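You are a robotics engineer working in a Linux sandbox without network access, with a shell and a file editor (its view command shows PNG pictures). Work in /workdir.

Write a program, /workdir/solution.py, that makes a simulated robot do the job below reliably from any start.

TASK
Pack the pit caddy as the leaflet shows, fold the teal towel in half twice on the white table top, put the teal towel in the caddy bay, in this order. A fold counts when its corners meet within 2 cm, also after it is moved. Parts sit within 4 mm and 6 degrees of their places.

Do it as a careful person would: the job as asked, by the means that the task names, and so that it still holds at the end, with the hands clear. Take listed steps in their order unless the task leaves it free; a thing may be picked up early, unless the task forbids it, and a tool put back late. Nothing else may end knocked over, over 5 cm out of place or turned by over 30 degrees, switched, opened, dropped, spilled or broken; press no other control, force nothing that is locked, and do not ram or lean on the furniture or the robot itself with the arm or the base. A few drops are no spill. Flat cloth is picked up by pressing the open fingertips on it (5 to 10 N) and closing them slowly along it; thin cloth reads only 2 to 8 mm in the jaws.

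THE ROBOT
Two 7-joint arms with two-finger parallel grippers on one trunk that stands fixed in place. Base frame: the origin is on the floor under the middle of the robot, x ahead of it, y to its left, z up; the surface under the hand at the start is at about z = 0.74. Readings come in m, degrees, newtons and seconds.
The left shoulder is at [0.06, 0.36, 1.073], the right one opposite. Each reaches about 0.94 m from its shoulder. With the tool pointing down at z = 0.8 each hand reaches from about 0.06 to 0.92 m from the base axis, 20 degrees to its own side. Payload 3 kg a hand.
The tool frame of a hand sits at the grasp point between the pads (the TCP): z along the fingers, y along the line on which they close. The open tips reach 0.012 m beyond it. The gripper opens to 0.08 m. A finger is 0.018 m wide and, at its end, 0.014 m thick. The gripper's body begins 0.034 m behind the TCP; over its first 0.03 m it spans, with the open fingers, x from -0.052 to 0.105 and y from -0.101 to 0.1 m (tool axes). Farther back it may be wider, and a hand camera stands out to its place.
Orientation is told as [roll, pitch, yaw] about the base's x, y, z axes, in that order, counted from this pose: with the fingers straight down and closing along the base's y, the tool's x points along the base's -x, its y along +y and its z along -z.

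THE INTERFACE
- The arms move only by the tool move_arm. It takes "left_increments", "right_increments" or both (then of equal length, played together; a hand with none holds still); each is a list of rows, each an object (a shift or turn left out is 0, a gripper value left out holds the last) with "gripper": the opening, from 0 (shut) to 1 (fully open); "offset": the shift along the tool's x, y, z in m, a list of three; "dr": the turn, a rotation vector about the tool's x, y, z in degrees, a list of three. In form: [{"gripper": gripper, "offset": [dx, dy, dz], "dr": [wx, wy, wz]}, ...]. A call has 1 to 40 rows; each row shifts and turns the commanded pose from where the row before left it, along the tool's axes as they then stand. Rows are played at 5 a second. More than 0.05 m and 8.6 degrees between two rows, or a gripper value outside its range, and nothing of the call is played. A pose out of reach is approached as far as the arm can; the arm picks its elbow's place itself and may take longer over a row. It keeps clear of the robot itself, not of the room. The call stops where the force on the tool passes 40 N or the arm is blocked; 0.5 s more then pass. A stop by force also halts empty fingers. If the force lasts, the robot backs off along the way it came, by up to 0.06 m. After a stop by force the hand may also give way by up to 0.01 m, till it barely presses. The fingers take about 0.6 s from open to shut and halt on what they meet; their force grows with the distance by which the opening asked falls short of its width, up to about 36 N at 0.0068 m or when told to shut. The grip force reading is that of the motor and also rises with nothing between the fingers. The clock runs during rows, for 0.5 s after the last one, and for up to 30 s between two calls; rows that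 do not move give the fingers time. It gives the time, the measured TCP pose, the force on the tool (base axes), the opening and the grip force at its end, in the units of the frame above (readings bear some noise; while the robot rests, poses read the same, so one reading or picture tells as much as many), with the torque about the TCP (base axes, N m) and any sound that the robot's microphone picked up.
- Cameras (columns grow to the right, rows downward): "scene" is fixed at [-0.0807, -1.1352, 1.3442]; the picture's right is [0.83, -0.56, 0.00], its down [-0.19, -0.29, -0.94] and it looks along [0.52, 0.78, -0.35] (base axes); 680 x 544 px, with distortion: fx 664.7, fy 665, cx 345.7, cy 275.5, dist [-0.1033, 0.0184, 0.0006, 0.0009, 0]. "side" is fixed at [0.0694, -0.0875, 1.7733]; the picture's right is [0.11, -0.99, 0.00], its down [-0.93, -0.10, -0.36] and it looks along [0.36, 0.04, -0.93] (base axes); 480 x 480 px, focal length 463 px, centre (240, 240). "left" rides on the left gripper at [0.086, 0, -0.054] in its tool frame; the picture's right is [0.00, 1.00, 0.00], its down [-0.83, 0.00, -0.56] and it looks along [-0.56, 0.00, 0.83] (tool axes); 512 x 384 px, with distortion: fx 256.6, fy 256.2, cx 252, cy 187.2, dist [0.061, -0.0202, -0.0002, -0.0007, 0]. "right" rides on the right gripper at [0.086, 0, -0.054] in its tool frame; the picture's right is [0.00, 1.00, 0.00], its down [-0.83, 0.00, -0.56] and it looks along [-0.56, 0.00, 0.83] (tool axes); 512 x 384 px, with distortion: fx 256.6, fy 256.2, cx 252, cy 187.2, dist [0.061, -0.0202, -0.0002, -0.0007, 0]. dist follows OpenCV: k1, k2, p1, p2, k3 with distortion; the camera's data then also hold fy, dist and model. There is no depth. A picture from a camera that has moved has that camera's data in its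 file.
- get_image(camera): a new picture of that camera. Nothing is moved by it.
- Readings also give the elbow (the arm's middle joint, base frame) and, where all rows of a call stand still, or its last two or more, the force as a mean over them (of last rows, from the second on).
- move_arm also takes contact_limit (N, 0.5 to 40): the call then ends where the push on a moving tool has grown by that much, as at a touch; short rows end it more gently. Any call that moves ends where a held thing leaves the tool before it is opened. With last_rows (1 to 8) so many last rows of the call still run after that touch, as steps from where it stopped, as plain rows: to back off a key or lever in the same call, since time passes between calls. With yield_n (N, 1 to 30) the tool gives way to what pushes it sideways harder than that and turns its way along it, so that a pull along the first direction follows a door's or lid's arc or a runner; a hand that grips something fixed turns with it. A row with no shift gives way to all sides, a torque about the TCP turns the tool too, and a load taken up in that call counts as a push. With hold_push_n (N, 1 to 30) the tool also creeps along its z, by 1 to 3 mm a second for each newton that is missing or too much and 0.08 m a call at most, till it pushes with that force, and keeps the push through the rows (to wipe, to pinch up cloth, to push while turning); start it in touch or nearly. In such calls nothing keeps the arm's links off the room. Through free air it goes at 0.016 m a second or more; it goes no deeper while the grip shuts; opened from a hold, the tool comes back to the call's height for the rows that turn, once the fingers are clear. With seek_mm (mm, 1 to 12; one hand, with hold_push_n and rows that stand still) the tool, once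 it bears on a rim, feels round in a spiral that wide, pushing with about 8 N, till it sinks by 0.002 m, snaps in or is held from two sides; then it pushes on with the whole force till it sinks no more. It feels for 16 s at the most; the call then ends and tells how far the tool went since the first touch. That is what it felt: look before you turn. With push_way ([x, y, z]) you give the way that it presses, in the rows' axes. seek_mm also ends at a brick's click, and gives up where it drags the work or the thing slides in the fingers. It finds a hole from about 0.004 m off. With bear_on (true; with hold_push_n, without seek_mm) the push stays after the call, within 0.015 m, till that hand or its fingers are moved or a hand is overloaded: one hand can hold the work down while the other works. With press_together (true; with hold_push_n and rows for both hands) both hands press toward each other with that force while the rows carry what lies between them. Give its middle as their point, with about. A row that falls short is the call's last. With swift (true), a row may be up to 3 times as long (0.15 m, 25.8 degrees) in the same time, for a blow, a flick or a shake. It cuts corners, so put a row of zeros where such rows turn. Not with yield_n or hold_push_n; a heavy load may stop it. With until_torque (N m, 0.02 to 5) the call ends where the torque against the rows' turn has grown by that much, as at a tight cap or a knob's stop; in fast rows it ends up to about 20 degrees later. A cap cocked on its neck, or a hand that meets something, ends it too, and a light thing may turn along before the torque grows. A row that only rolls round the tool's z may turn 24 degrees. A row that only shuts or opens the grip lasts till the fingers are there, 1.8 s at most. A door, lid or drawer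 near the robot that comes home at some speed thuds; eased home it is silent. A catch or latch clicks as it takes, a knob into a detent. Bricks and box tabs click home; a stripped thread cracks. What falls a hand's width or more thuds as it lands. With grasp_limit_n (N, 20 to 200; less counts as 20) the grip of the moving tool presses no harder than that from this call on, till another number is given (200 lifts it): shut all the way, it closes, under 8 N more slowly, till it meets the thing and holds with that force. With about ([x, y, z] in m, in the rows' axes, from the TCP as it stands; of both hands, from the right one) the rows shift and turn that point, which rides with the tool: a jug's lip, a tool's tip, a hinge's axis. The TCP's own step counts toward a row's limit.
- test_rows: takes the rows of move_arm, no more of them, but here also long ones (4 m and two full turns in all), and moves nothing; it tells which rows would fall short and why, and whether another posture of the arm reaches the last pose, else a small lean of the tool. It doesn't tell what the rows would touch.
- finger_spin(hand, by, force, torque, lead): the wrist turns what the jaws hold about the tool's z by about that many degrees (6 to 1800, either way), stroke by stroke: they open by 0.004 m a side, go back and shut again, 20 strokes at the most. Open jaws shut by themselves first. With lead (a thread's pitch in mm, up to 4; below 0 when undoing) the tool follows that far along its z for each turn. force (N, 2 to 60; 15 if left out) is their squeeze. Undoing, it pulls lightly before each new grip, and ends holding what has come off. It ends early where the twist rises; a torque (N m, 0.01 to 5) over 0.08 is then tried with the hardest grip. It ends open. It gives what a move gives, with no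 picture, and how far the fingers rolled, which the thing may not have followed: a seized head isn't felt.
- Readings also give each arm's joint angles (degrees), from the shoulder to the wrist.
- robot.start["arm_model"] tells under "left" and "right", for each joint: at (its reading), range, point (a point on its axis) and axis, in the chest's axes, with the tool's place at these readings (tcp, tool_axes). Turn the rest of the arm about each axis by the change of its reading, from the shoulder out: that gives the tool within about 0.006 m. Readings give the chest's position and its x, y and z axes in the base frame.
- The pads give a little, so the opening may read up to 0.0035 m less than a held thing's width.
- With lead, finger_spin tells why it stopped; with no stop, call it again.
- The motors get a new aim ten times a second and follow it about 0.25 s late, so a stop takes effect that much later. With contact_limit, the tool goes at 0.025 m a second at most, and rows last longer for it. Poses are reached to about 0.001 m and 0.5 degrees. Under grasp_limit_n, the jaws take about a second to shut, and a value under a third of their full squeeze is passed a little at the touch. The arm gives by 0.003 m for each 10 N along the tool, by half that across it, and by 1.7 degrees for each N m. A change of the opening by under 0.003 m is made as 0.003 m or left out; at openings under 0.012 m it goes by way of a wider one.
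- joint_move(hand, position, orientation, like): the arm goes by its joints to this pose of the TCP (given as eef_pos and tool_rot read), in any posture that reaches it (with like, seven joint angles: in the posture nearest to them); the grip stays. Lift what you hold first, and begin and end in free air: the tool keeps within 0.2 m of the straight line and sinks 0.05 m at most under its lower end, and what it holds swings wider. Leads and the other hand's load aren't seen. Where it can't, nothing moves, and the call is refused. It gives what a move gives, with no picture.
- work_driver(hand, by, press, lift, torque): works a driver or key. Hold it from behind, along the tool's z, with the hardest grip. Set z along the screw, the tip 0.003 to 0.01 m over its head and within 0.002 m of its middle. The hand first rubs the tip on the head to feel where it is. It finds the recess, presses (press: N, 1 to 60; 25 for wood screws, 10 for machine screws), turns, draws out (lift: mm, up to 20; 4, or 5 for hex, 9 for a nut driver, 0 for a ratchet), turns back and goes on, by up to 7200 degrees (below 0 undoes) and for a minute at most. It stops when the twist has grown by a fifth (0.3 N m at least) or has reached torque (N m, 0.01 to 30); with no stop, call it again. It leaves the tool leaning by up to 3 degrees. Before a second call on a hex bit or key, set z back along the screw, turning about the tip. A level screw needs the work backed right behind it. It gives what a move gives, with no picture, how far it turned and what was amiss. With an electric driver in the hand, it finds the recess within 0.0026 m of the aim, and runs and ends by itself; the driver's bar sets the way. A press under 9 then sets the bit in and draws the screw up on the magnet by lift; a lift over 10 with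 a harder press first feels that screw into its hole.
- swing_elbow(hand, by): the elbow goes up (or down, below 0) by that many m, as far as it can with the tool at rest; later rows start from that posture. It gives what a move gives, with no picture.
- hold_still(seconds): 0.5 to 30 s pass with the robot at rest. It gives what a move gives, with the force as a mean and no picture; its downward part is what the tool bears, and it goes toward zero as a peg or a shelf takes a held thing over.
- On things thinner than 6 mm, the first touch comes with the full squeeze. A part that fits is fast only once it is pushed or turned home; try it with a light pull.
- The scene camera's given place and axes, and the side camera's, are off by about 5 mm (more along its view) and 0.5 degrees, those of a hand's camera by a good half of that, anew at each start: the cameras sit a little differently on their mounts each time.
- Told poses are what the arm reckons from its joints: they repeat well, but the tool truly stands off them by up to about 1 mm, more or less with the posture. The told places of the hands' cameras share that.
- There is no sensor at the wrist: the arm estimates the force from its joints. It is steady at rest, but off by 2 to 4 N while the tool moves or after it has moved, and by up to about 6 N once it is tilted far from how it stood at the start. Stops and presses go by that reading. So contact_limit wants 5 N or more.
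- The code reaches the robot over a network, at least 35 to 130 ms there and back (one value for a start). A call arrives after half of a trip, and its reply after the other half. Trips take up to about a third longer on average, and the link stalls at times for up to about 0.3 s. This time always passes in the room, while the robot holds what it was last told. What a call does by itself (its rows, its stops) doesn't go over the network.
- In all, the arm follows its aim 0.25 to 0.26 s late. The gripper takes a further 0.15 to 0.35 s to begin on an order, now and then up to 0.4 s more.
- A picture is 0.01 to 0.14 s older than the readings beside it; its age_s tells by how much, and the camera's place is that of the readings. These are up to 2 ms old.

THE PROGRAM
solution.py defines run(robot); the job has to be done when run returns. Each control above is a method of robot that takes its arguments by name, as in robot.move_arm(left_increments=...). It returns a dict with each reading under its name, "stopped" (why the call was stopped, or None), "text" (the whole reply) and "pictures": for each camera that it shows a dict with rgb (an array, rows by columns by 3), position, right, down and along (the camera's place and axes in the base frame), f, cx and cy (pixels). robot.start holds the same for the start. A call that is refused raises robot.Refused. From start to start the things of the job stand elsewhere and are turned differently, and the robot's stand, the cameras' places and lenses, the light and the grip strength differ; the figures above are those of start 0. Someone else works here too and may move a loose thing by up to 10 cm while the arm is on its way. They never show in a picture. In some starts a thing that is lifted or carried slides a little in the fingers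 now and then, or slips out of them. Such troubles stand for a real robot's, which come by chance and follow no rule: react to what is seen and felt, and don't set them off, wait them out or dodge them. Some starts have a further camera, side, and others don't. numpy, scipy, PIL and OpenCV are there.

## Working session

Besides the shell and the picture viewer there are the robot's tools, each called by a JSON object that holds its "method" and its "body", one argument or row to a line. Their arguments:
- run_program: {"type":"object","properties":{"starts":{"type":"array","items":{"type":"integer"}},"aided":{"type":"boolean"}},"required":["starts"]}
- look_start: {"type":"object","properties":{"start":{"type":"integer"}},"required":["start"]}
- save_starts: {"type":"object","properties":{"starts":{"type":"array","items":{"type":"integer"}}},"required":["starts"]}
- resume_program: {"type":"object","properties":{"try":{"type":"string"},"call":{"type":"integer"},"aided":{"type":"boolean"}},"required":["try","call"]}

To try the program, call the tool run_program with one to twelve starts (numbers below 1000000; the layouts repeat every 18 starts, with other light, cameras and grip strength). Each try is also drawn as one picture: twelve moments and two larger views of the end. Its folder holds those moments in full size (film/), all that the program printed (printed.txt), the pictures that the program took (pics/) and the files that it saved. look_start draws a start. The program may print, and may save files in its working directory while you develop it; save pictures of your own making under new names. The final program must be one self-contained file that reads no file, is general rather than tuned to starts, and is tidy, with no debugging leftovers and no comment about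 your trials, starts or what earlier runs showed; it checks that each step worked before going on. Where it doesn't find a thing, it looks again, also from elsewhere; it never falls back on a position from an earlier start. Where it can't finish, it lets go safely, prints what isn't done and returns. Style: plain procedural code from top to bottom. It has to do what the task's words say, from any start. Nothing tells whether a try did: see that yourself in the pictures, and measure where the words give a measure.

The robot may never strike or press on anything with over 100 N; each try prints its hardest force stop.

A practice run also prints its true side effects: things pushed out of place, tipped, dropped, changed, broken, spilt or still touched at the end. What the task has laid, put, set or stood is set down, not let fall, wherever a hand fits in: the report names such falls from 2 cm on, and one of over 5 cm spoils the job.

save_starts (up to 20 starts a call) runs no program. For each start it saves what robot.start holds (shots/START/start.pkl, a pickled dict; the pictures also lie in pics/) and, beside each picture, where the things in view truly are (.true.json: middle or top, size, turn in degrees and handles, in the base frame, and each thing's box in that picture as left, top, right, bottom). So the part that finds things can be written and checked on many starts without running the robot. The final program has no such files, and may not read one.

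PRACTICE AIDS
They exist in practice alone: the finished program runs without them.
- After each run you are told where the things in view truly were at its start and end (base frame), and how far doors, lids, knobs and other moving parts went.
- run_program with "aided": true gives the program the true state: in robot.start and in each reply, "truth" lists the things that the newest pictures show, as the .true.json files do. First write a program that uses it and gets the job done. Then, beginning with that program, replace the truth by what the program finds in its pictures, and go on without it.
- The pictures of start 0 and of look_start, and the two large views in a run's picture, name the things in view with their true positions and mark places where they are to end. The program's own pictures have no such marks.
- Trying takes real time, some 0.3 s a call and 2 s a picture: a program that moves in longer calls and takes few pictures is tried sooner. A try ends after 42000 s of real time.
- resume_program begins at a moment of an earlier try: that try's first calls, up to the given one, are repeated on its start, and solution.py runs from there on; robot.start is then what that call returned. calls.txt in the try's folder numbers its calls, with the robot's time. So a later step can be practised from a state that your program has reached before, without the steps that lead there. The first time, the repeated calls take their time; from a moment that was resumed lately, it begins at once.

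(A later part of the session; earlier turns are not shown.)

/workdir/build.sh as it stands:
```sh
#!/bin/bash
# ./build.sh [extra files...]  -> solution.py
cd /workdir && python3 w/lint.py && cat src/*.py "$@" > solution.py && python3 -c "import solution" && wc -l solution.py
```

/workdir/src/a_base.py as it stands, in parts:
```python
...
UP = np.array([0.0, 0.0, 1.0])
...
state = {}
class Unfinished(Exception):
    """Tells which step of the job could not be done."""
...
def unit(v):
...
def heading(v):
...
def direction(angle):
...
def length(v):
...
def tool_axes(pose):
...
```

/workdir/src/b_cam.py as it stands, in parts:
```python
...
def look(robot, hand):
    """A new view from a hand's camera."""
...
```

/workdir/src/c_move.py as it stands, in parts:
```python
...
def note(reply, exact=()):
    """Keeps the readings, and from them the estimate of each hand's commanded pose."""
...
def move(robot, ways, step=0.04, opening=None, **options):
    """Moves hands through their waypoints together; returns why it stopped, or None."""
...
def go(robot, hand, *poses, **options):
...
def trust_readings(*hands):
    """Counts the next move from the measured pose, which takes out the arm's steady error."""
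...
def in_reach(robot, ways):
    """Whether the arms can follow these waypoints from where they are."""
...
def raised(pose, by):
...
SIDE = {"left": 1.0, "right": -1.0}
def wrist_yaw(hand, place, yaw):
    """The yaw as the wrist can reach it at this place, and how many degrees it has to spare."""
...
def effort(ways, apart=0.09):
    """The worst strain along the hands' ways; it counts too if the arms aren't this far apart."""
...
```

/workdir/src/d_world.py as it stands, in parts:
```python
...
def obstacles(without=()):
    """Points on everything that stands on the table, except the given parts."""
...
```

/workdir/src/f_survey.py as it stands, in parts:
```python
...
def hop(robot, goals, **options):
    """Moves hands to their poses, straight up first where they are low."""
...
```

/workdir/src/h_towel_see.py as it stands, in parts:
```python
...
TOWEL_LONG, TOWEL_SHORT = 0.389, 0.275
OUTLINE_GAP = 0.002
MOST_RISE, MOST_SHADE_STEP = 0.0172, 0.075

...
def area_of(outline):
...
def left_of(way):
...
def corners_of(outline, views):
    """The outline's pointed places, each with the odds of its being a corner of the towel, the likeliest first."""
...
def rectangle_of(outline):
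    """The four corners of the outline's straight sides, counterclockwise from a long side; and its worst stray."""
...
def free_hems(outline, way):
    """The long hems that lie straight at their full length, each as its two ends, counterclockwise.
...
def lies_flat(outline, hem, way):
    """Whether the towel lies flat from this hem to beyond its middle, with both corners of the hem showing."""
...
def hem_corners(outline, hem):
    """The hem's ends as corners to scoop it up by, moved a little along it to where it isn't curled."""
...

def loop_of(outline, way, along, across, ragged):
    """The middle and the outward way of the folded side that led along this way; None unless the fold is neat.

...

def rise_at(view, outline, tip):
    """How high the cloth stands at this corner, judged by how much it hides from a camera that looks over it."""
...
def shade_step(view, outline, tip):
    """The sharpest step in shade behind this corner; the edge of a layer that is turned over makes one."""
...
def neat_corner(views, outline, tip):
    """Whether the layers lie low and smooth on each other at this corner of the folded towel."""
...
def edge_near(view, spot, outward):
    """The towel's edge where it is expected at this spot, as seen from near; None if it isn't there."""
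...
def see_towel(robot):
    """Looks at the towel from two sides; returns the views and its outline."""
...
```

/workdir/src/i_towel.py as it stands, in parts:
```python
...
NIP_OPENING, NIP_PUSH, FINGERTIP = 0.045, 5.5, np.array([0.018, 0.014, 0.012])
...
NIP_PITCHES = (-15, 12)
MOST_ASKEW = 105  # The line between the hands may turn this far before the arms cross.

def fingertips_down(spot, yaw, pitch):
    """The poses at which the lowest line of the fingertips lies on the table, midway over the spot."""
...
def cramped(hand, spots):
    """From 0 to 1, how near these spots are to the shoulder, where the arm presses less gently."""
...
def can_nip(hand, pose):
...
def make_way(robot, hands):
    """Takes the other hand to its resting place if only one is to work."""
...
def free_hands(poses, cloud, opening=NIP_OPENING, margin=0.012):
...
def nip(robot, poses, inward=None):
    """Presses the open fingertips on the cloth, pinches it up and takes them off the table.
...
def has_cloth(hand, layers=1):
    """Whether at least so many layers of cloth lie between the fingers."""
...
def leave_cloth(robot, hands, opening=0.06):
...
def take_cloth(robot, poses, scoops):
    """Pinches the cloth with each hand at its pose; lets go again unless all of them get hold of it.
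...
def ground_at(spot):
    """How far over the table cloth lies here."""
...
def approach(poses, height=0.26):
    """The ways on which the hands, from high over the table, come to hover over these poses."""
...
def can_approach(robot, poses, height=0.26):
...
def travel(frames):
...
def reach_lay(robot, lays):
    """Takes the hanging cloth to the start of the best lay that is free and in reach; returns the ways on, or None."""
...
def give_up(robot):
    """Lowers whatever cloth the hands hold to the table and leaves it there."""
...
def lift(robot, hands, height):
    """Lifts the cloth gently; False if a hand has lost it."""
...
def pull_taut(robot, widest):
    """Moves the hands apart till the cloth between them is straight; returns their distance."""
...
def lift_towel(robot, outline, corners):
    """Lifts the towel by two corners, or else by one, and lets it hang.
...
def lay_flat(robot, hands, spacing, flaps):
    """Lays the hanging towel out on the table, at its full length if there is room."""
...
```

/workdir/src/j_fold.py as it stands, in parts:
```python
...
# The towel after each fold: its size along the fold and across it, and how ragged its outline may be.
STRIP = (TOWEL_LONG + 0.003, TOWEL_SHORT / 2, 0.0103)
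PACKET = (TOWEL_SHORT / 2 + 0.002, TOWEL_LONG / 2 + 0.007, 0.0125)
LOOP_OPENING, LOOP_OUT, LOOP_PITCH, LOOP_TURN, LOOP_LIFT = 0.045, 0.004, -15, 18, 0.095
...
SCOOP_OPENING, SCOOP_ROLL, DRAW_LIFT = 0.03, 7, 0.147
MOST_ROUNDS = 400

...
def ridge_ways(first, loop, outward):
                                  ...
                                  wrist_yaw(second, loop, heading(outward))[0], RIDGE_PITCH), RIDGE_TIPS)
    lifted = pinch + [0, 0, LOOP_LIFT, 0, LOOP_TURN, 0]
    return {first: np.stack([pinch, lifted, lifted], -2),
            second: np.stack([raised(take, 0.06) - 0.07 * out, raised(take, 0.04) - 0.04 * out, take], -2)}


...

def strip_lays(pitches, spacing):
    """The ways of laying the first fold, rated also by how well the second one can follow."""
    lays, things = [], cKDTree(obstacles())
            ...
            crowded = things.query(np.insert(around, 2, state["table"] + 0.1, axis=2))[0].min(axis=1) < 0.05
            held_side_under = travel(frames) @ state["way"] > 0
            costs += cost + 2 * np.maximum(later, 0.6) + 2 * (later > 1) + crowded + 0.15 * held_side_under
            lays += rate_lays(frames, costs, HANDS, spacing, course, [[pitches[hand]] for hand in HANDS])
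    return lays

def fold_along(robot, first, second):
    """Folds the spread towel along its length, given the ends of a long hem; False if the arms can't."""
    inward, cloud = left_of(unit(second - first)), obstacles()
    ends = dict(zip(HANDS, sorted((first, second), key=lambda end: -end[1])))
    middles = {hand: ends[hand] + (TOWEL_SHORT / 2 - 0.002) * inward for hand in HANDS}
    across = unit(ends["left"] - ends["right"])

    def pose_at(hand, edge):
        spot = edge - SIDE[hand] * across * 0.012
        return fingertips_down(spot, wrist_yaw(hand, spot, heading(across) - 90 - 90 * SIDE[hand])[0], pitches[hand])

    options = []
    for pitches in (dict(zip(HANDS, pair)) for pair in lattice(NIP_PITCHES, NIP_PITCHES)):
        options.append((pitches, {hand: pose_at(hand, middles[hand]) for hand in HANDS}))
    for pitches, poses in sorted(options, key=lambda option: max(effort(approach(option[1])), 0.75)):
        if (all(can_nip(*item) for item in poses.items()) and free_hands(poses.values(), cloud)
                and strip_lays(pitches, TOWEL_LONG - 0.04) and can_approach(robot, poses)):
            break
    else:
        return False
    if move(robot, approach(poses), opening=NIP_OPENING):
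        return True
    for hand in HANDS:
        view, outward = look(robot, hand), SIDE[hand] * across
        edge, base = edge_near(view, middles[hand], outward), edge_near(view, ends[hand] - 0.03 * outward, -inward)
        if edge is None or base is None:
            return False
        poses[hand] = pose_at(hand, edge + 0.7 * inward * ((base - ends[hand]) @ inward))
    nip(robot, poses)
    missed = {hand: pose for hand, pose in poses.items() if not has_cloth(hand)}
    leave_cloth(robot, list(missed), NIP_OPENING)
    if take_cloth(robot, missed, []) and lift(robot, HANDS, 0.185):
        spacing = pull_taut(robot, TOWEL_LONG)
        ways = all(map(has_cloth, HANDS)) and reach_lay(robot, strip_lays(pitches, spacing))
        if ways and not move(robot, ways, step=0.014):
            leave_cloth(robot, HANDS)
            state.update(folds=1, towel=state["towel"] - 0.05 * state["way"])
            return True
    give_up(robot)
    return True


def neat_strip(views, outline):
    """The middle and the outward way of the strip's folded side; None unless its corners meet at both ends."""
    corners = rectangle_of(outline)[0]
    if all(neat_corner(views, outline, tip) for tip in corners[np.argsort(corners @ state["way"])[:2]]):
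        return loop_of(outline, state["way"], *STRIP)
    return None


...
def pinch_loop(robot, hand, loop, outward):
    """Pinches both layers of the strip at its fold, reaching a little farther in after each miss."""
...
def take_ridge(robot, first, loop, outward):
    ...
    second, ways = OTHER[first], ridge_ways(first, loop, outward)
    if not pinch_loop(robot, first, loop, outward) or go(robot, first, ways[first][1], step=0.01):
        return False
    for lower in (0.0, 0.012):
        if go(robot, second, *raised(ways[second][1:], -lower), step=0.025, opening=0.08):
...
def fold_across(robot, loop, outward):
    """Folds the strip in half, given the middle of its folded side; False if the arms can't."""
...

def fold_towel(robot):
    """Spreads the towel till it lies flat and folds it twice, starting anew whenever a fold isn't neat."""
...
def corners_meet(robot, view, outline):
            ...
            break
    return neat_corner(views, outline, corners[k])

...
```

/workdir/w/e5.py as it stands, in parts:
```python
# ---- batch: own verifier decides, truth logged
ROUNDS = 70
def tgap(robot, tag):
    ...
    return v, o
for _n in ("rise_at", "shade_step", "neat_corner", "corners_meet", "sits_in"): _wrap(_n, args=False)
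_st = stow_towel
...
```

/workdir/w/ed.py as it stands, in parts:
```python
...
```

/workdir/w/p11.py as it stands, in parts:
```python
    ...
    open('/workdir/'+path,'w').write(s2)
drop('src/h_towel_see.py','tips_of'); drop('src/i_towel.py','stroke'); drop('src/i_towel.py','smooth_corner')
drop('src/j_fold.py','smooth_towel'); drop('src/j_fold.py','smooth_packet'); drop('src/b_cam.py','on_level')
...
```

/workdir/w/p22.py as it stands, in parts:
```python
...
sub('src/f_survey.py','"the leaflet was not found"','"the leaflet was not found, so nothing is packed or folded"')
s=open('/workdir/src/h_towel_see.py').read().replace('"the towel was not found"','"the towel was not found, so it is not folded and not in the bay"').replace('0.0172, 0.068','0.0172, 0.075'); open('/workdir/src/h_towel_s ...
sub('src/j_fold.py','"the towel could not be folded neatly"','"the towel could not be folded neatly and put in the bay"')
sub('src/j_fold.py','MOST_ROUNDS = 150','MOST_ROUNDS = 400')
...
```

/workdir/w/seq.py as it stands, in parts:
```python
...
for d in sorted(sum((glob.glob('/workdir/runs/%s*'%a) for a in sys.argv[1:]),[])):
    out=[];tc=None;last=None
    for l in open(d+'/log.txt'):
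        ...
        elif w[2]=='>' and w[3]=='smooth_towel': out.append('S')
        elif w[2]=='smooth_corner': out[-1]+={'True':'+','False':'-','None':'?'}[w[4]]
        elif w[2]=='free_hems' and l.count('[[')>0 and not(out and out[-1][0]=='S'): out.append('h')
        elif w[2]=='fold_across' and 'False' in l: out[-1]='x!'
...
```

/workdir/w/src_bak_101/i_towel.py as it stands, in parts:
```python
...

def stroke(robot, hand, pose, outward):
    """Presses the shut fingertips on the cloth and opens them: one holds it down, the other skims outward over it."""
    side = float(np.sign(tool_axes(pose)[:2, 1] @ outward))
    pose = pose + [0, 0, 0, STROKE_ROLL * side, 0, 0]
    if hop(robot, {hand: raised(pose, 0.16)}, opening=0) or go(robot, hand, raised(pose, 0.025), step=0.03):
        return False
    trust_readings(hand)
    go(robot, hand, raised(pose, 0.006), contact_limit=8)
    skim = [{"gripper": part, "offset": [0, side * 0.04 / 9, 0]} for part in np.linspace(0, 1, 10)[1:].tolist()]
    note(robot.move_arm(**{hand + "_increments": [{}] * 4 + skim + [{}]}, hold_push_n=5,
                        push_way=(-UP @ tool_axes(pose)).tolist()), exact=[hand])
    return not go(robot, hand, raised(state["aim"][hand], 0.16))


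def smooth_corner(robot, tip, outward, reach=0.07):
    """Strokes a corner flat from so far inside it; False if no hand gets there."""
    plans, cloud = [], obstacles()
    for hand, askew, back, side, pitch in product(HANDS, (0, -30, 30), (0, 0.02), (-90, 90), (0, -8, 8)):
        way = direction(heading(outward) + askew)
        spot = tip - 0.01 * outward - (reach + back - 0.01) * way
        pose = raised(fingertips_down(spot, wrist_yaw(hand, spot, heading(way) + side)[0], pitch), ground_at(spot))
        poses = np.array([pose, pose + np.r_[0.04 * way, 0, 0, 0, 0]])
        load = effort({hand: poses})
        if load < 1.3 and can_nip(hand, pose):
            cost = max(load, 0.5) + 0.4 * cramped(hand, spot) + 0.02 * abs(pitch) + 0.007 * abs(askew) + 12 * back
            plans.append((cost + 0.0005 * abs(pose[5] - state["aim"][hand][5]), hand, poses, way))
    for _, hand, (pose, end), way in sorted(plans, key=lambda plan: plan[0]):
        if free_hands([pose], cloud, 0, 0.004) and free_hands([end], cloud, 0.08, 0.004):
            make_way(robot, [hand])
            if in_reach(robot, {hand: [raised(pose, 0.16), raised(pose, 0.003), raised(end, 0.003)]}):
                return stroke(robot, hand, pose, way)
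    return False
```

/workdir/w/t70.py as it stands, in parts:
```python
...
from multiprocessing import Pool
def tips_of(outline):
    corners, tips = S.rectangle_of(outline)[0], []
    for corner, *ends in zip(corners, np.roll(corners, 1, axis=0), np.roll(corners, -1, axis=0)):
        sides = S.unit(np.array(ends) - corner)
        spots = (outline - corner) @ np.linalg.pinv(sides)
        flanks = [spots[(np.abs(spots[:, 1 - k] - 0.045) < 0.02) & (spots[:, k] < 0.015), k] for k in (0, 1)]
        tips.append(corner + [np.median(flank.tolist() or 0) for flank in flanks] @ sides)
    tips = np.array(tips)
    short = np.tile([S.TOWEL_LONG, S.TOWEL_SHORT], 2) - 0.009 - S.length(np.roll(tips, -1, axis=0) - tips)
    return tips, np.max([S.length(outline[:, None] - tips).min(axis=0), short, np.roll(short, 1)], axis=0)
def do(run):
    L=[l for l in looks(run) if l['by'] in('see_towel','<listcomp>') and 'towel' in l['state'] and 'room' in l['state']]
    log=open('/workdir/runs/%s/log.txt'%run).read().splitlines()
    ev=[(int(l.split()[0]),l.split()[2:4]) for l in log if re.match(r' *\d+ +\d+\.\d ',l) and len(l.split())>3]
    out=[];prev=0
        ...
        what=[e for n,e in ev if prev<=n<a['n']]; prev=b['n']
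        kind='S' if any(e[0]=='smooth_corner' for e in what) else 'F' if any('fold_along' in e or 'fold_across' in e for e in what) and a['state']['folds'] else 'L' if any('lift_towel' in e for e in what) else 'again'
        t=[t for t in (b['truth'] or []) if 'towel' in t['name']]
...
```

```bash
cd /workdir/w; cat > p31.py <<'EOF'
from ed import *
H,I,J='src/h_towel_see.py','src/i_towel.py','src/j_fold.py'
sub(H,"MOST_RISE, MOST_SHADE_STEP = 0.0172, 0.075","MOST_RISE, MOST_SHADE_STEP = 0.0172, 0.085")
sub(H,'''def loop_of(outline, way''','''def tips_of(outline):
    """Where the sides of the spread towel meet, counterclockwise from a long side, and how much cloth lacks at each."""
    corners, tips = rectangle_of(outline)[0], []
    for corner, *ends in zip(corners, np.roll(corners, 1, axis=0), np.roll(corners, -1, axis=0)):
        sides = unit(np.array(ends) - corner)
        spots = (outline - corner) @ np.linalg.pinv(sides)
        flanks = [spots[(np.abs(spots[:, 1 - k] - 0.045) < 0.02) & (spots[:, k] < 0.015), k] for k in (0, 1)]
        tips.append(corner + [np.median(flank.tolist() or 0) for flank in flanks] @ sides)
    tips = np.array(tips)
    short = np.tile([TOWEL_LONG, TOWEL_SHORT], 2) - 0.009 - length(np.roll(tips, -1, axis=0) - tips)
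    return tips, np.max([length(outline[:, None] - tips).min(axis=0), short, np.roll(short, 1)], axis=0)


def loop_of(outline, way''')
setfn(H,'neat_corner','''def roughness(views, outline, tip):
    """How untidily the layers lie on each other at this corner of the folded towel; up to 1 will do."""
    slanting = max(views, key=lambda view: length(view["at"][:2] - tip) / (view["at"][2] - state["table"]))
    return max((rise_at(slanting, outline, tip) - ground_at(tip)) / MOST_RISE,
               *(shade_step(view, outline, tip) / MOST_SHADE_STEP for view in views))
''')
sub(I,"MOST_ASKEW = 105","STROKE_ROLL = 1.2  # A stroking hand leans by this much, so that its outer finger only skims the cloth.\nMOST_ASKEW = 105")
open('/workdir/'+I,'a').write('''

def stroke(robot, hand, pose, outward):
    """Presses the shut fingertips on the cloth and opens them: one holds it down, the other skims outward over it."""
    side = float(np.sign(tool_axes(pose)[:2, 1] @ outward))
    pose = pose + [0, 0, 0, STROKE_ROLL * side, 0, 0]
    if hop(robot, {hand: raised(pose, 0.16)}, opening=0) or go(robot, hand, raised(pose, 0.025), step=0.03):
        return
    trust_readings(hand)
    go(robot, hand, raised(pose, 0.006), contact_limit=8)
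    skim = [{"gripper": part, "offset": [0, side * 0.04 / 9, 0]} for part in np.linspace(0, 1, 10)[1:].tolist()]
    note(robot.move_arm(**{hand + "_increments": [{}] * 4 + skim + [{}]}, hold_push_n=5,
                        push_way=(-UP @ tool_axes(pose)).tolist()), exact=[hand])
    go(robot, hand, raised(state["aim"][hand], 0.16))


def smooth_corner(robot, tip, outward, reach):
    """Strokes a corner flat from so far inside it, if a hand gets there."""
    plans, cloud = [], obstacles()
    for hand, askew, back, side, pitch in product(HANDS, (0, -30, 30), (0, 0.02), (-90, 90), (0, -8, 8)):
        way = direction(heading(outward) + askew)
        spot = tip - 0.01 * outward - (reach + back - 0.01) * way
        pose = raised(fingertips_down(spot, wrist_yaw(hand, spot, heading(way) + side)[0], pitch), ground_at(spot))
        poses = np.array([pose, pose + np.r_[0.04 * way, 0, 0, 0, 0]])
        load = effort({hand: poses})
        if load < 1.3 and can_nip(hand, pose):
            cost = max(load, 0.5) + 0.4 * cramped(hand, spot) + 0.02 * abs(pitch) + 0.007 * abs(askew) + 12 * back
            plans.append((cost + 0.0005 * abs(pose[5] - state["aim"][hand][5]), hand, poses, way))
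    for _, hand, (pose, end), way in sorted(plans, key=lambda plan: plan[0]):
        if free_hands([pose], cloud, 0, 0.004) and free_hands([end], cloud, 0.08, 0.004):
            make_way(robot, [hand])
            if in_reach(robot, {hand: [raised(pose, 0.16), raised(pose, 0.003), raised(end, 0.003)]}):
                return stroke(robot, hand, pose, way)
''')
sub(J,"TOWEL_SHORT / 2, 0.0103)","TOWEL_SHORT / 2, 0.0125)")
sub(J,"MOST_ROUNDS = 400","FAIRLY_OPEN, NEAT_TIP = 0.08, 0.005\nMOST_ROUNDS = 120")
sub(J,"""    lifted = pinch + [0, 0, LOOP_LIFT, 0, LOOP_TURN, 0]
    return {first: np.stack([pinch, lifted, lifted], -2),
            second: np.stack([raised(take, 0.06) - 0.07 * out, raised(take, 0.04) - 0.04 * out, take], -2)}
""","""    lifted = pinch + [0, 0, LOOP_LIFT, 0, LOOP_TURN, 0]
    waiting, coming = take + [0, 0, 0.06, 0, 14, 0] - 0.07 * out, take + [0, 0, 0.04, 0, 7, 0] - 0.04 * out
    return {first: np.stack([pinch, lifted, lifted], -2), second: np.stack([waiting, coming, take], -2)}
""")
sub(J,'''def strip_lays(pitches, spacing):
    """The ways of laying the first fold, rated also by how well the second one can follow."""''','''def strip_lays(pitches, spacing, lead):
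    """The ways of laying the first fold, with this lead if it can be, rated also by how well the second can follow."""''')
sub(J,"""            held_side_under = travel(frames) @ state["way"] > 0
            costs += cost + 2 * np.maximum(later, 0.6) + 2 * (later > 1) + crowded + 0.15 * held_side_under
""","""            costs += cost + 2 * np.maximum(later, 0.6) + 2 * (later > 1) + crowded + 1.5 * (frames[:, 3] != lead)
""")
setfn(J,'fold_along','''def fold_along(robot, first, second):
    """Folds the spread towel along its length, given the ends of a flat long hem; False if the arms can't.

    The half with that hem goes underneath, where it can't be checked later.
    """
    inward, cloud = left_of(unit(second - first)), obstacles()
    ends = dict(zip(HANDS, sorted((first, second), key=lambda end: -end[1])))
    middles = {hand: ends[hand] + (TOWEL_SHORT / 2 - 0.002) * inward for hand in HANDS}
    across = unit(ends["left"] - ends["right"])
    lead = np.sign(inward @ left_of(across))

    def pose_at(hand, edge):
        spot = edge - SIDE[hand] * across * 0.012
        return fingertips_down(spot, wrist_yaw(hand, spot, heading(across) - 90 - 90 * SIDE[hand])[0], pitches[hand])

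    options = []
    for pitches in (dict(zip(HANDS, pair)) for pair in sorted(product(NIP_PITCHES + (24,), repeat=2), key=max)):
        options.append((pitches, {hand: pose_at(hand, middles[hand]) for hand in HANDS}))
    for pitches, poses in sorted(options, key=lambda option: max(effort(approach(option[1])), 0.75)):
        if (all(can_nip(*item) for item in poses.items()) and free_hands(poses.values(), cloud)
                and strip_lays(pitches, TOWEL_LONG - 0.04, lead) and can_approach(robot, poses)):
            break
    else:
        return False
    if move(robot, approach(poses), opening=NIP_OPENING):
        return True
    for hand in HANDS:
        view, outward = look(robot, hand), SIDE[hand] * across
        edge, base = edge_near(view, middles[hand], outward), edge_near(view, ends[hand] - 0.03 * outward, -inward)
        if edge is None:
            return False
        poses[hand] = pose_at(hand, edge if base is None else edge + 0.7 * inward * ((base - ends[hand]) @ inward))
    nip(robot, poses)
    missed = {hand: pose for hand, pose in poses.items() if not has_cloth(hand)}
    leave_cloth(robot, list(missed), NIP_OPENING)
    if take_cloth(robot, missed, []) and lift(robot, HANDS, 0.185):
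        spacing = pull_taut(robot, TOWEL_LONG)
        ways = all(map(has_cloth, HANDS)) and reach_lay(robot, strip_lays(pitches, spacing, lead))
        if ways and not move(robot, ways, step=0.014):
            leave_cloth(robot, HANDS)
            state.update(folds=1, towel=state["towel"] - 0.05 * state["way"])
            return True
    give_up(robot)
    return True
''')
setfn(J,'neat_strip','''def neat_strip(views, outline):
    """The middle and the outward way of the strip's folded side; None unless its corners meet at both ends."""
    corners = rectangle_of(outline)[0]
    if all(roughness(views, outline, tip) < 1 for tip in corners[np.argsort(corners @ state["way"])[:2]]):
        return loop_of(outline, state["way"], *STRIP)
    return None
''')
setfn(J,'fold_towel','''def smooth_towel(robot, views, outline):
    """Strokes the corners that may be curled if the towel is spread or folded once; returns how it looks then."""
    if state["folds"] == 1 and loop_of(outline, state["way"], *STRIP[:2], 0.03):
        tips, lacks = rectangle_of(outline)[0], np.zeros(4)
        rough = [(tip - tips.mean(axis=0)) @ state["way"] < 0
                 and (roughness(views, outline, tip) > 0.75 or length(outline - tip).min() > 0.012) for tip in tips]
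    elif area_of(outline) > FAIRLY_OPEN:
        tips, lacks = tips_of(outline)
        rough = ((lacks > NEAT_TIP) | ((tips - tips.mean(axis=0)) @ state["way"] > 0)) & (lacks.max() < 0.09)
    else:
        return views, outline
    sides = unit(np.roll(tips, -1, axis=0) - tips)
    for k in sorted(np.flatnonzero(rough), key=lambda k: tips[k, 1]):
        smooth_corner(robot, tips[k], unit(sides[k - 1] - sides[k]), np.clip(2 * lacks[k] + 0.018, 0.07, 0.13))
    return see_towel(robot) if any(rough) else (views, outline)


def fold_towel(robot):
    """Spreads the towel till it lies flat and folds it twice, starting anew whenever a fold isn't neat."""
    while state["rounds"] < MOST_ROUNDS:
        state["rounds"] += 1
        views, outline = smooth_towel(robot, *see_towel(robot))
        strip = state["folds"] == 1 and neat_strip(views, outline)
        hems = sorted(free_hems(outline, state["way"]), key=lambda hem: hem.sum(axis=0) @ state["way"])
        flat = [hem for hem in hems if lies_flat(outline, hem, state["way"])]
        if not (strip and fold_across(robot, *strip) or flat and fold_along(robot, *flat[0])):
            corners = [corner for hem in hems for corner in hem_corners(outline, hem)] + corners_of(outline, views)
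            hands, spacing, flaps = lift_towel(robot, outline, corners)
            if hands:
                lay_flat(robot, hands, spacing, flaps)
        if state["folds"] == 2:
            return
    raise Unfinished("the towel could not be folded neatly and put in the bay")
''')
sub(J,"    return neat_corner(views, outline, corners[k])","    return roughness(views, outline, corners[k]) < 1")
sub(J,"""    if not pinch_loop(robot, first, loop, outward) or go(robot, first, ways[first][1], step=0.01):
        return False
""","""    if not pinch_loop(robot, first, loop, outward):
        return False
    if go(robot, first, ways[first][1], step=0.01):
        note(robot.swing_elbow(hand=first, by=0.2))
        if go(robot, first, ways[first][1], step=0.01):
            return False
""")
EOF
python3 p31.py; cd ..; ./build.sh 2>&1 | tail -30; cd w; cat > t73.py <<'EOF'
from t70 import *
for r in('101','103'):
  for R in data(r):
    for a,b in zip(R,R[1:]):
        if a['kind']=='L' and S.area_of(a['o'])>.07 and why(a) in ('-','t','ct','ft','fct'):
            print(a['run'][-2:],a['n'],why(a),'%.3f'%S.area_of(a['o']),(tips_of(a['o'])[1]*1000).round().astype(int),*(('>',why(b),(tips_of(b['o'])[1]*1000).round().astype(int)) if b['kind']=='S' else ()))
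EOF
python3 t73.py
```

```text
dup []
undefined set() shadow {('straight_run', 'run'), ('fold_towel', 'flat'), ('seat_goal', 'lift'), ('fill_seat', 'lift'), ('likeness', 'product'), ('project', 'flat'), ('add', 'shift'), ('finger_mask', 'block')}
unused [] long lines 10
2386 solution.py
62 859 t 0.100 [10 10  6 11] > t [2 3 4 2]
62 1740 - 0.092 [20 41 41  5] > - [ 9 45 45 11]
63 432 - 0.080 [101 101  59  59] > - [98 98 46 46]
63 507 - 0.081 [84 84 64 64] > - [87 87 52 52]
63 642 - 0.099 [ 5 27 27  3] > t [ 4 14 15  2]
63 896 t 0.098 [14 23 23  7] > t [ 6 27 27  6]
63 965 - 0.095 [19 22 13 18] > - [20 17 14 20]
63 1118 - 0.096 [27 24 13 27] > OK [19 12 12 19]
63 1530 t 0.077 [45 86 86 45]
64 439 - 0.086 [45 45 62 62] > - [64 64 47 47]
64 518 - 0.070 [74 77 77 45]
64 581 - 0.077 [89 89 51 51]
64 612 t 0.098 [10 21  6  6] > t [1 3 3 3]
64 1321 - 0.093 [ 5 28 38 38] > t [ 5 10 10  4]
65 596 - 0.078 [71 71 74 74]
65 624 - 0.090 [50 50 34 34] > - [52 52 24 24]
66 651 - 0.073 [115 115  79  79]
66 681 - 0.085 [60 60 64 64] > - [40 40 70 70]
66 776 - 0.080 [34 53 53 34] > OK [30 53 53 30]
66 1145 ct 0.075 [90 61 61 90]
66 1177 - 0.082 [63 38 38 63] > - [54 30 30 54]
67 499 - 0.076 [96 48 48 96]
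67 534 ft 0.075 [123  33  33 123]
67 813 - 0.092 [26 48 48 26] > ct [ 3 14 14 18]
67 1336 t 0.080 [63 65 65 63]
67 1371 - 0.087 [58 34 34 58] > OK [51 30 30 51]
67 1442 ct 0.072 [97 76 76 97]
69 658 - 0.076 [  7  56 128 128]
69 838 ft 0.072 [101  59  59 101]
69 1225 t 0.079 [68 61 61 68]
69 1553 - 0.082 [27 48 68 68] > f [10 28 61 61]
69 1805 - 0.086 [50 50  7 43] > - [30 30  1 25]
70 480 - 0.087 [26 26 26 22]
70 508 - 0.086 [41 41 20 32]
70 542 - 0.087 [42 42 35 35]
70 570 - 0.075 [77 77 61 61]
70 599 t 0.098 [11 14 15 15]
70 1185 - 0.084 [40 40 52 52]
70 1213 - 0.077 [41 41 61 61]
70 1303 - 0.095 [26 12 28 24]
70 1347 fct 0.076 [108  27  26 108]
70 1528 - 0.094 [17 17 20 20]
70 1556 - 0.079 [43 32 35 43]
70 1586 - 0.082 [45 55 55 27]
70 1622 - 0.081 [32 84 84 14]
70 1650 - 0.073 [49 49 32 28]
70 1796 - 0.092 [18 63 63  1]
70 1979 - 0.090 [29 29 26 26]
70 2266 - 0.091 [25 26 26 25]
70 2297 ct 0.073 [ 41 110 110  41]
80 576 - 0.085 [67 67 24 18]
82 397 - 0.081 [ 37  37 115 115]
82 594 - 0.071 [62 60 60 62]
82 629 - 0.078 [75 65 65 75]
82 663 t 0.075 [82 61 61 82]
82 862 - 0.090 [38 15 21 38]
82 890 - 0.082 [33 18 33 33]
82 919 - 0.078 [85 32 32 85]
82 1111 - 0.094 [41 41 17 18]
82 1768 - 0.089 [36 36 43 43]
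82 1816 - 0.085 [56 56 30 30]
82 1844 - 0.081 [60 60 61 61]
82 1878 - 0.083 [53 53 68 68]
82 1908 - 0.073 [96 20 74 96]
82 2151 - 0.092 [23 14 14 23]
82 2367 - 0.081 [ 6 75 75 66]
84 853 - 0.098 [19 19 17 22]
84 1117 - 0.085 [21 21 83 83]
85 495 - 0.070 [50 50 86 86]
85 849 - 0.080 [66 66 44 44]
85 1027 - 0.095 [12 12 44 44]
85 1055 - 0.072 [104 104 108 108]
85 1083 - 0.094 [26 26 36 36]
85 1527 - 0.072 [97 65 65 97]
85 1883 - 0.071 [60 60 50 50]
85 1912 - 0.096 [19 19 10 10]
```

```bash
cd /workdir/w; sed -i 's/^ROUNDS = 70/ROUNDS = 26/; s/"neat_corner", //; s/("rise_at", /("roughness", "rise_at", /' e5.py; cat >> e5.py <<'EOF'

_wrap("smooth_corner"); _wrap("stroke")
EOF
python3 - <<'EOF'
s=open('/workdir/w/seq.py').read()
s=s.replace("""        elif w[2]=='smooth_corner': out[-1]+={'True':'+','False':'-','None':'?'}[w[4]]
""","""        elif w[2]=='stroke': st=True
        elif w[2]=='smooth_corner':
            if out[-1][0]=='F': last='F'
            elif out[-1][0]!='S': out.append('S')
            out[-1]+='+' if st else '-'; st=False
        elif w[2]=='roughness' and float(w[4])>=1: out[-1]+='n'
""").replace("out=[];tc=None;last=None","out=['.'];tc=None;last=None;st=False").replace(" and not(out and out[-1][0]=='S')","")
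open('/workdir/w/seq.py','w').write(s)
EOF
cd ..; ./build.sh | tail -1; cd w; timeout 500 python3 t43.py 2>&1 | tail -8; cd ..; ./build.sh w/dev.py w/e5.py | tail -1; cp -r src w/src_bak_104
```

```text
2386 solution.py
    views, outline = smooth_towel(robot, *see_towel(robot))
                     ~~~~~~~~~~~~^^^^^^^^^^^^^^^^^^^^^^^^^^
  File "/workdir/solution.py", line 2235, in smooth_towel
    and (roughness(views, outline, tip) > 0.75 or length(outline - tip).min() > 0.012) for tip in tips]
         ~~~~~~~~~^^^^^^^^^^^^^^^^^^^^^
  File "/workdir/solution.py", line 1542, in roughness
    slanting = max(views, key=lambda view: length(view["at"][:2] - tip) / (view["at"][2] - state["table"]))
ValueError: max() iterable argument is empty
2549 solution.py
```

```bash
cd /workdir/w; cat t43.py | head -50; sed -i 's/S.neat_corner *= *lambda[^;]*True/S.roughness=lambda *a: 0.8/' t43.py; grep -n "neat_corner\|roughness" t43.py
```

```text
# fake-robot crash test of the towel part
from lk import *
from scipy.spatial.transform import Rotation
import time
run='097_start50'
st=pickle.load(open('/workdir/runs/%s/state.pkl'%run,'rb')); S.state.update(st); S.state.update(spans=[],failed=[],rounds=0,folds=0,way=np.array([1.,0]))
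class R:
    class Refused(Exception): pass
    pose={h:S.rest_pose(h) for h in S.HANDS}; w={h:.08 for h in S.HANDS}; n=0
    def rep(s):
        d={'stopped':None,'text':'','t':0}
        for h in S.HANDS: d.update({h+'_eef_pos':list(s.pose[h][:3]),h+'_tool_rot':list(s.pose[h][3:]),h+'_gripper_width':max(s.w[h],.0035),h+'_elbow':S.arm_points(h,s.pose[h])[0],h+'_joint angles':[0]*7})
        return d
    def move_arm(s,**k):
        import json; json.dumps(k); s.n+=1
        for h in S.HANDS:
            rows=k.get(h+'_increments',[]); assert len(rows)<=40
            for r in rows:
                A=S.tool_axes(s.pose[h]); o=np.array(r.get('offset',[0,0,0.])); dr=np.array(r.get('dr',[0,0,0.])); assert np.linalg.norm(o)<=.05 and np.linalg.norm(dr)<=8.6,(o,dr)
                s.pose[h]=S.pose_from(s.pose[h][:3]+A@o,A@Rotation.from_rotvec(dr,degrees=True).as_matrix())
                if 'gripper' in r: s.w[h]=r['gripper']*.08
        assert any(h+'_increments' in k for h in S.HANDS)
        return s.rep()
    def test_rows(s,**k): return {'text':''}
    def swing_elbow(s,**k): return s.rep()
r=R(); S.state['aim']={}; S.note(r.rep())
def rect(c,a,b,yaw,cut=0):
    P=np.array([[-a,-b],[a,-b],[a,b-cut],[a-cut,b],[-a,b],[-a,-b]])/2; L=np.vstack([S.segment(p,q,int(np.linalg.norm(q-p)/.002)+2)[:-1] for p,q in zip(P,P[1:])]); return c+L@S.turn(yaw)[:2,:2].T
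seq=iter([.12,.12,.06,0,0,0,0,0])
def see_towel(robot):
    S.stand_back(robot); x,y=.5,-.1
    S.move(robot,S.abreast({h:S.roomy(h,[x-.09*s,y+.145*s,1.1,0,-3,-90*s]) for h,s in S.SIDE.items()}),opening=.08)
    o=rect(S.state['towel'],.389,.275/(1+S.state['folds']),S.heading(S.state['way'])+90,next(seq)); S.flatness=lambda *a:1
    print('see',S.state['folds']); return [],o
def see_packet(robot):
    S.stand_back(robot); c=S.state['towel']
    if np.abs(S.caddy_spots(c)-S.BAY).max()<.03: c=S.in_caddy(S.BAY)[:2]
    print('packet',S.caddy_spots(c)); return None,rect(c,.2,.14,S.heading(S.state['way']))
S.see_towel=see_towel; S.see_packet=see_packet; S.look=lambda *a:None; S.edge_near=lambda v,s,o:s; S.chart_table=lambda r:None
for n in ('corners_meet','fold_along','fold_across','lay_flat','draw_packet','give_up','stow_towel'):
    def w(f,n):
        def g(*a,**k):
            t=time.time(); x=f(*a,**k); print(n,x,round(time.time()-t,1)); return x
        return g
    setattr(S,n,w(getattr(S,n),n))
_c=S.corners_meet
S.neat_corner=lambda v,o,t:(print('views',len(v)),1)
S.state['towel']=np.array([.52,S.state['caddy'][1]-.42]); S.pack_towel(r); print(r.n)
47:S.neat_corner=lambda v,o,t:(print('views',len(v)),1)
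```

```bash
cd /workdir/w; sed -i '47s/.*/S.roughness=lambda *a:0.8/' t43.py; cd ..; ./build.sh | tail -1; cd w; timeout 500 python3 t43.py 2>&1 | tail -12; cd ..; ./build.sh w/dev.py w/e5.py | tail -1
```

```text
2386 solution.py
see 1
see 1
fold_across True 0.1
packet [-0.0395 -0.3627]
draw_packet True 0.0
packet [-0.0464125 -0.2927   ]
corners_meet True 0.0
draw_packet True 0.0
packet [-5.20000000e-02  1.00689686e-17]
corners_meet True 0.0
stow_towel True 0.1
111
2549 solution.py
```

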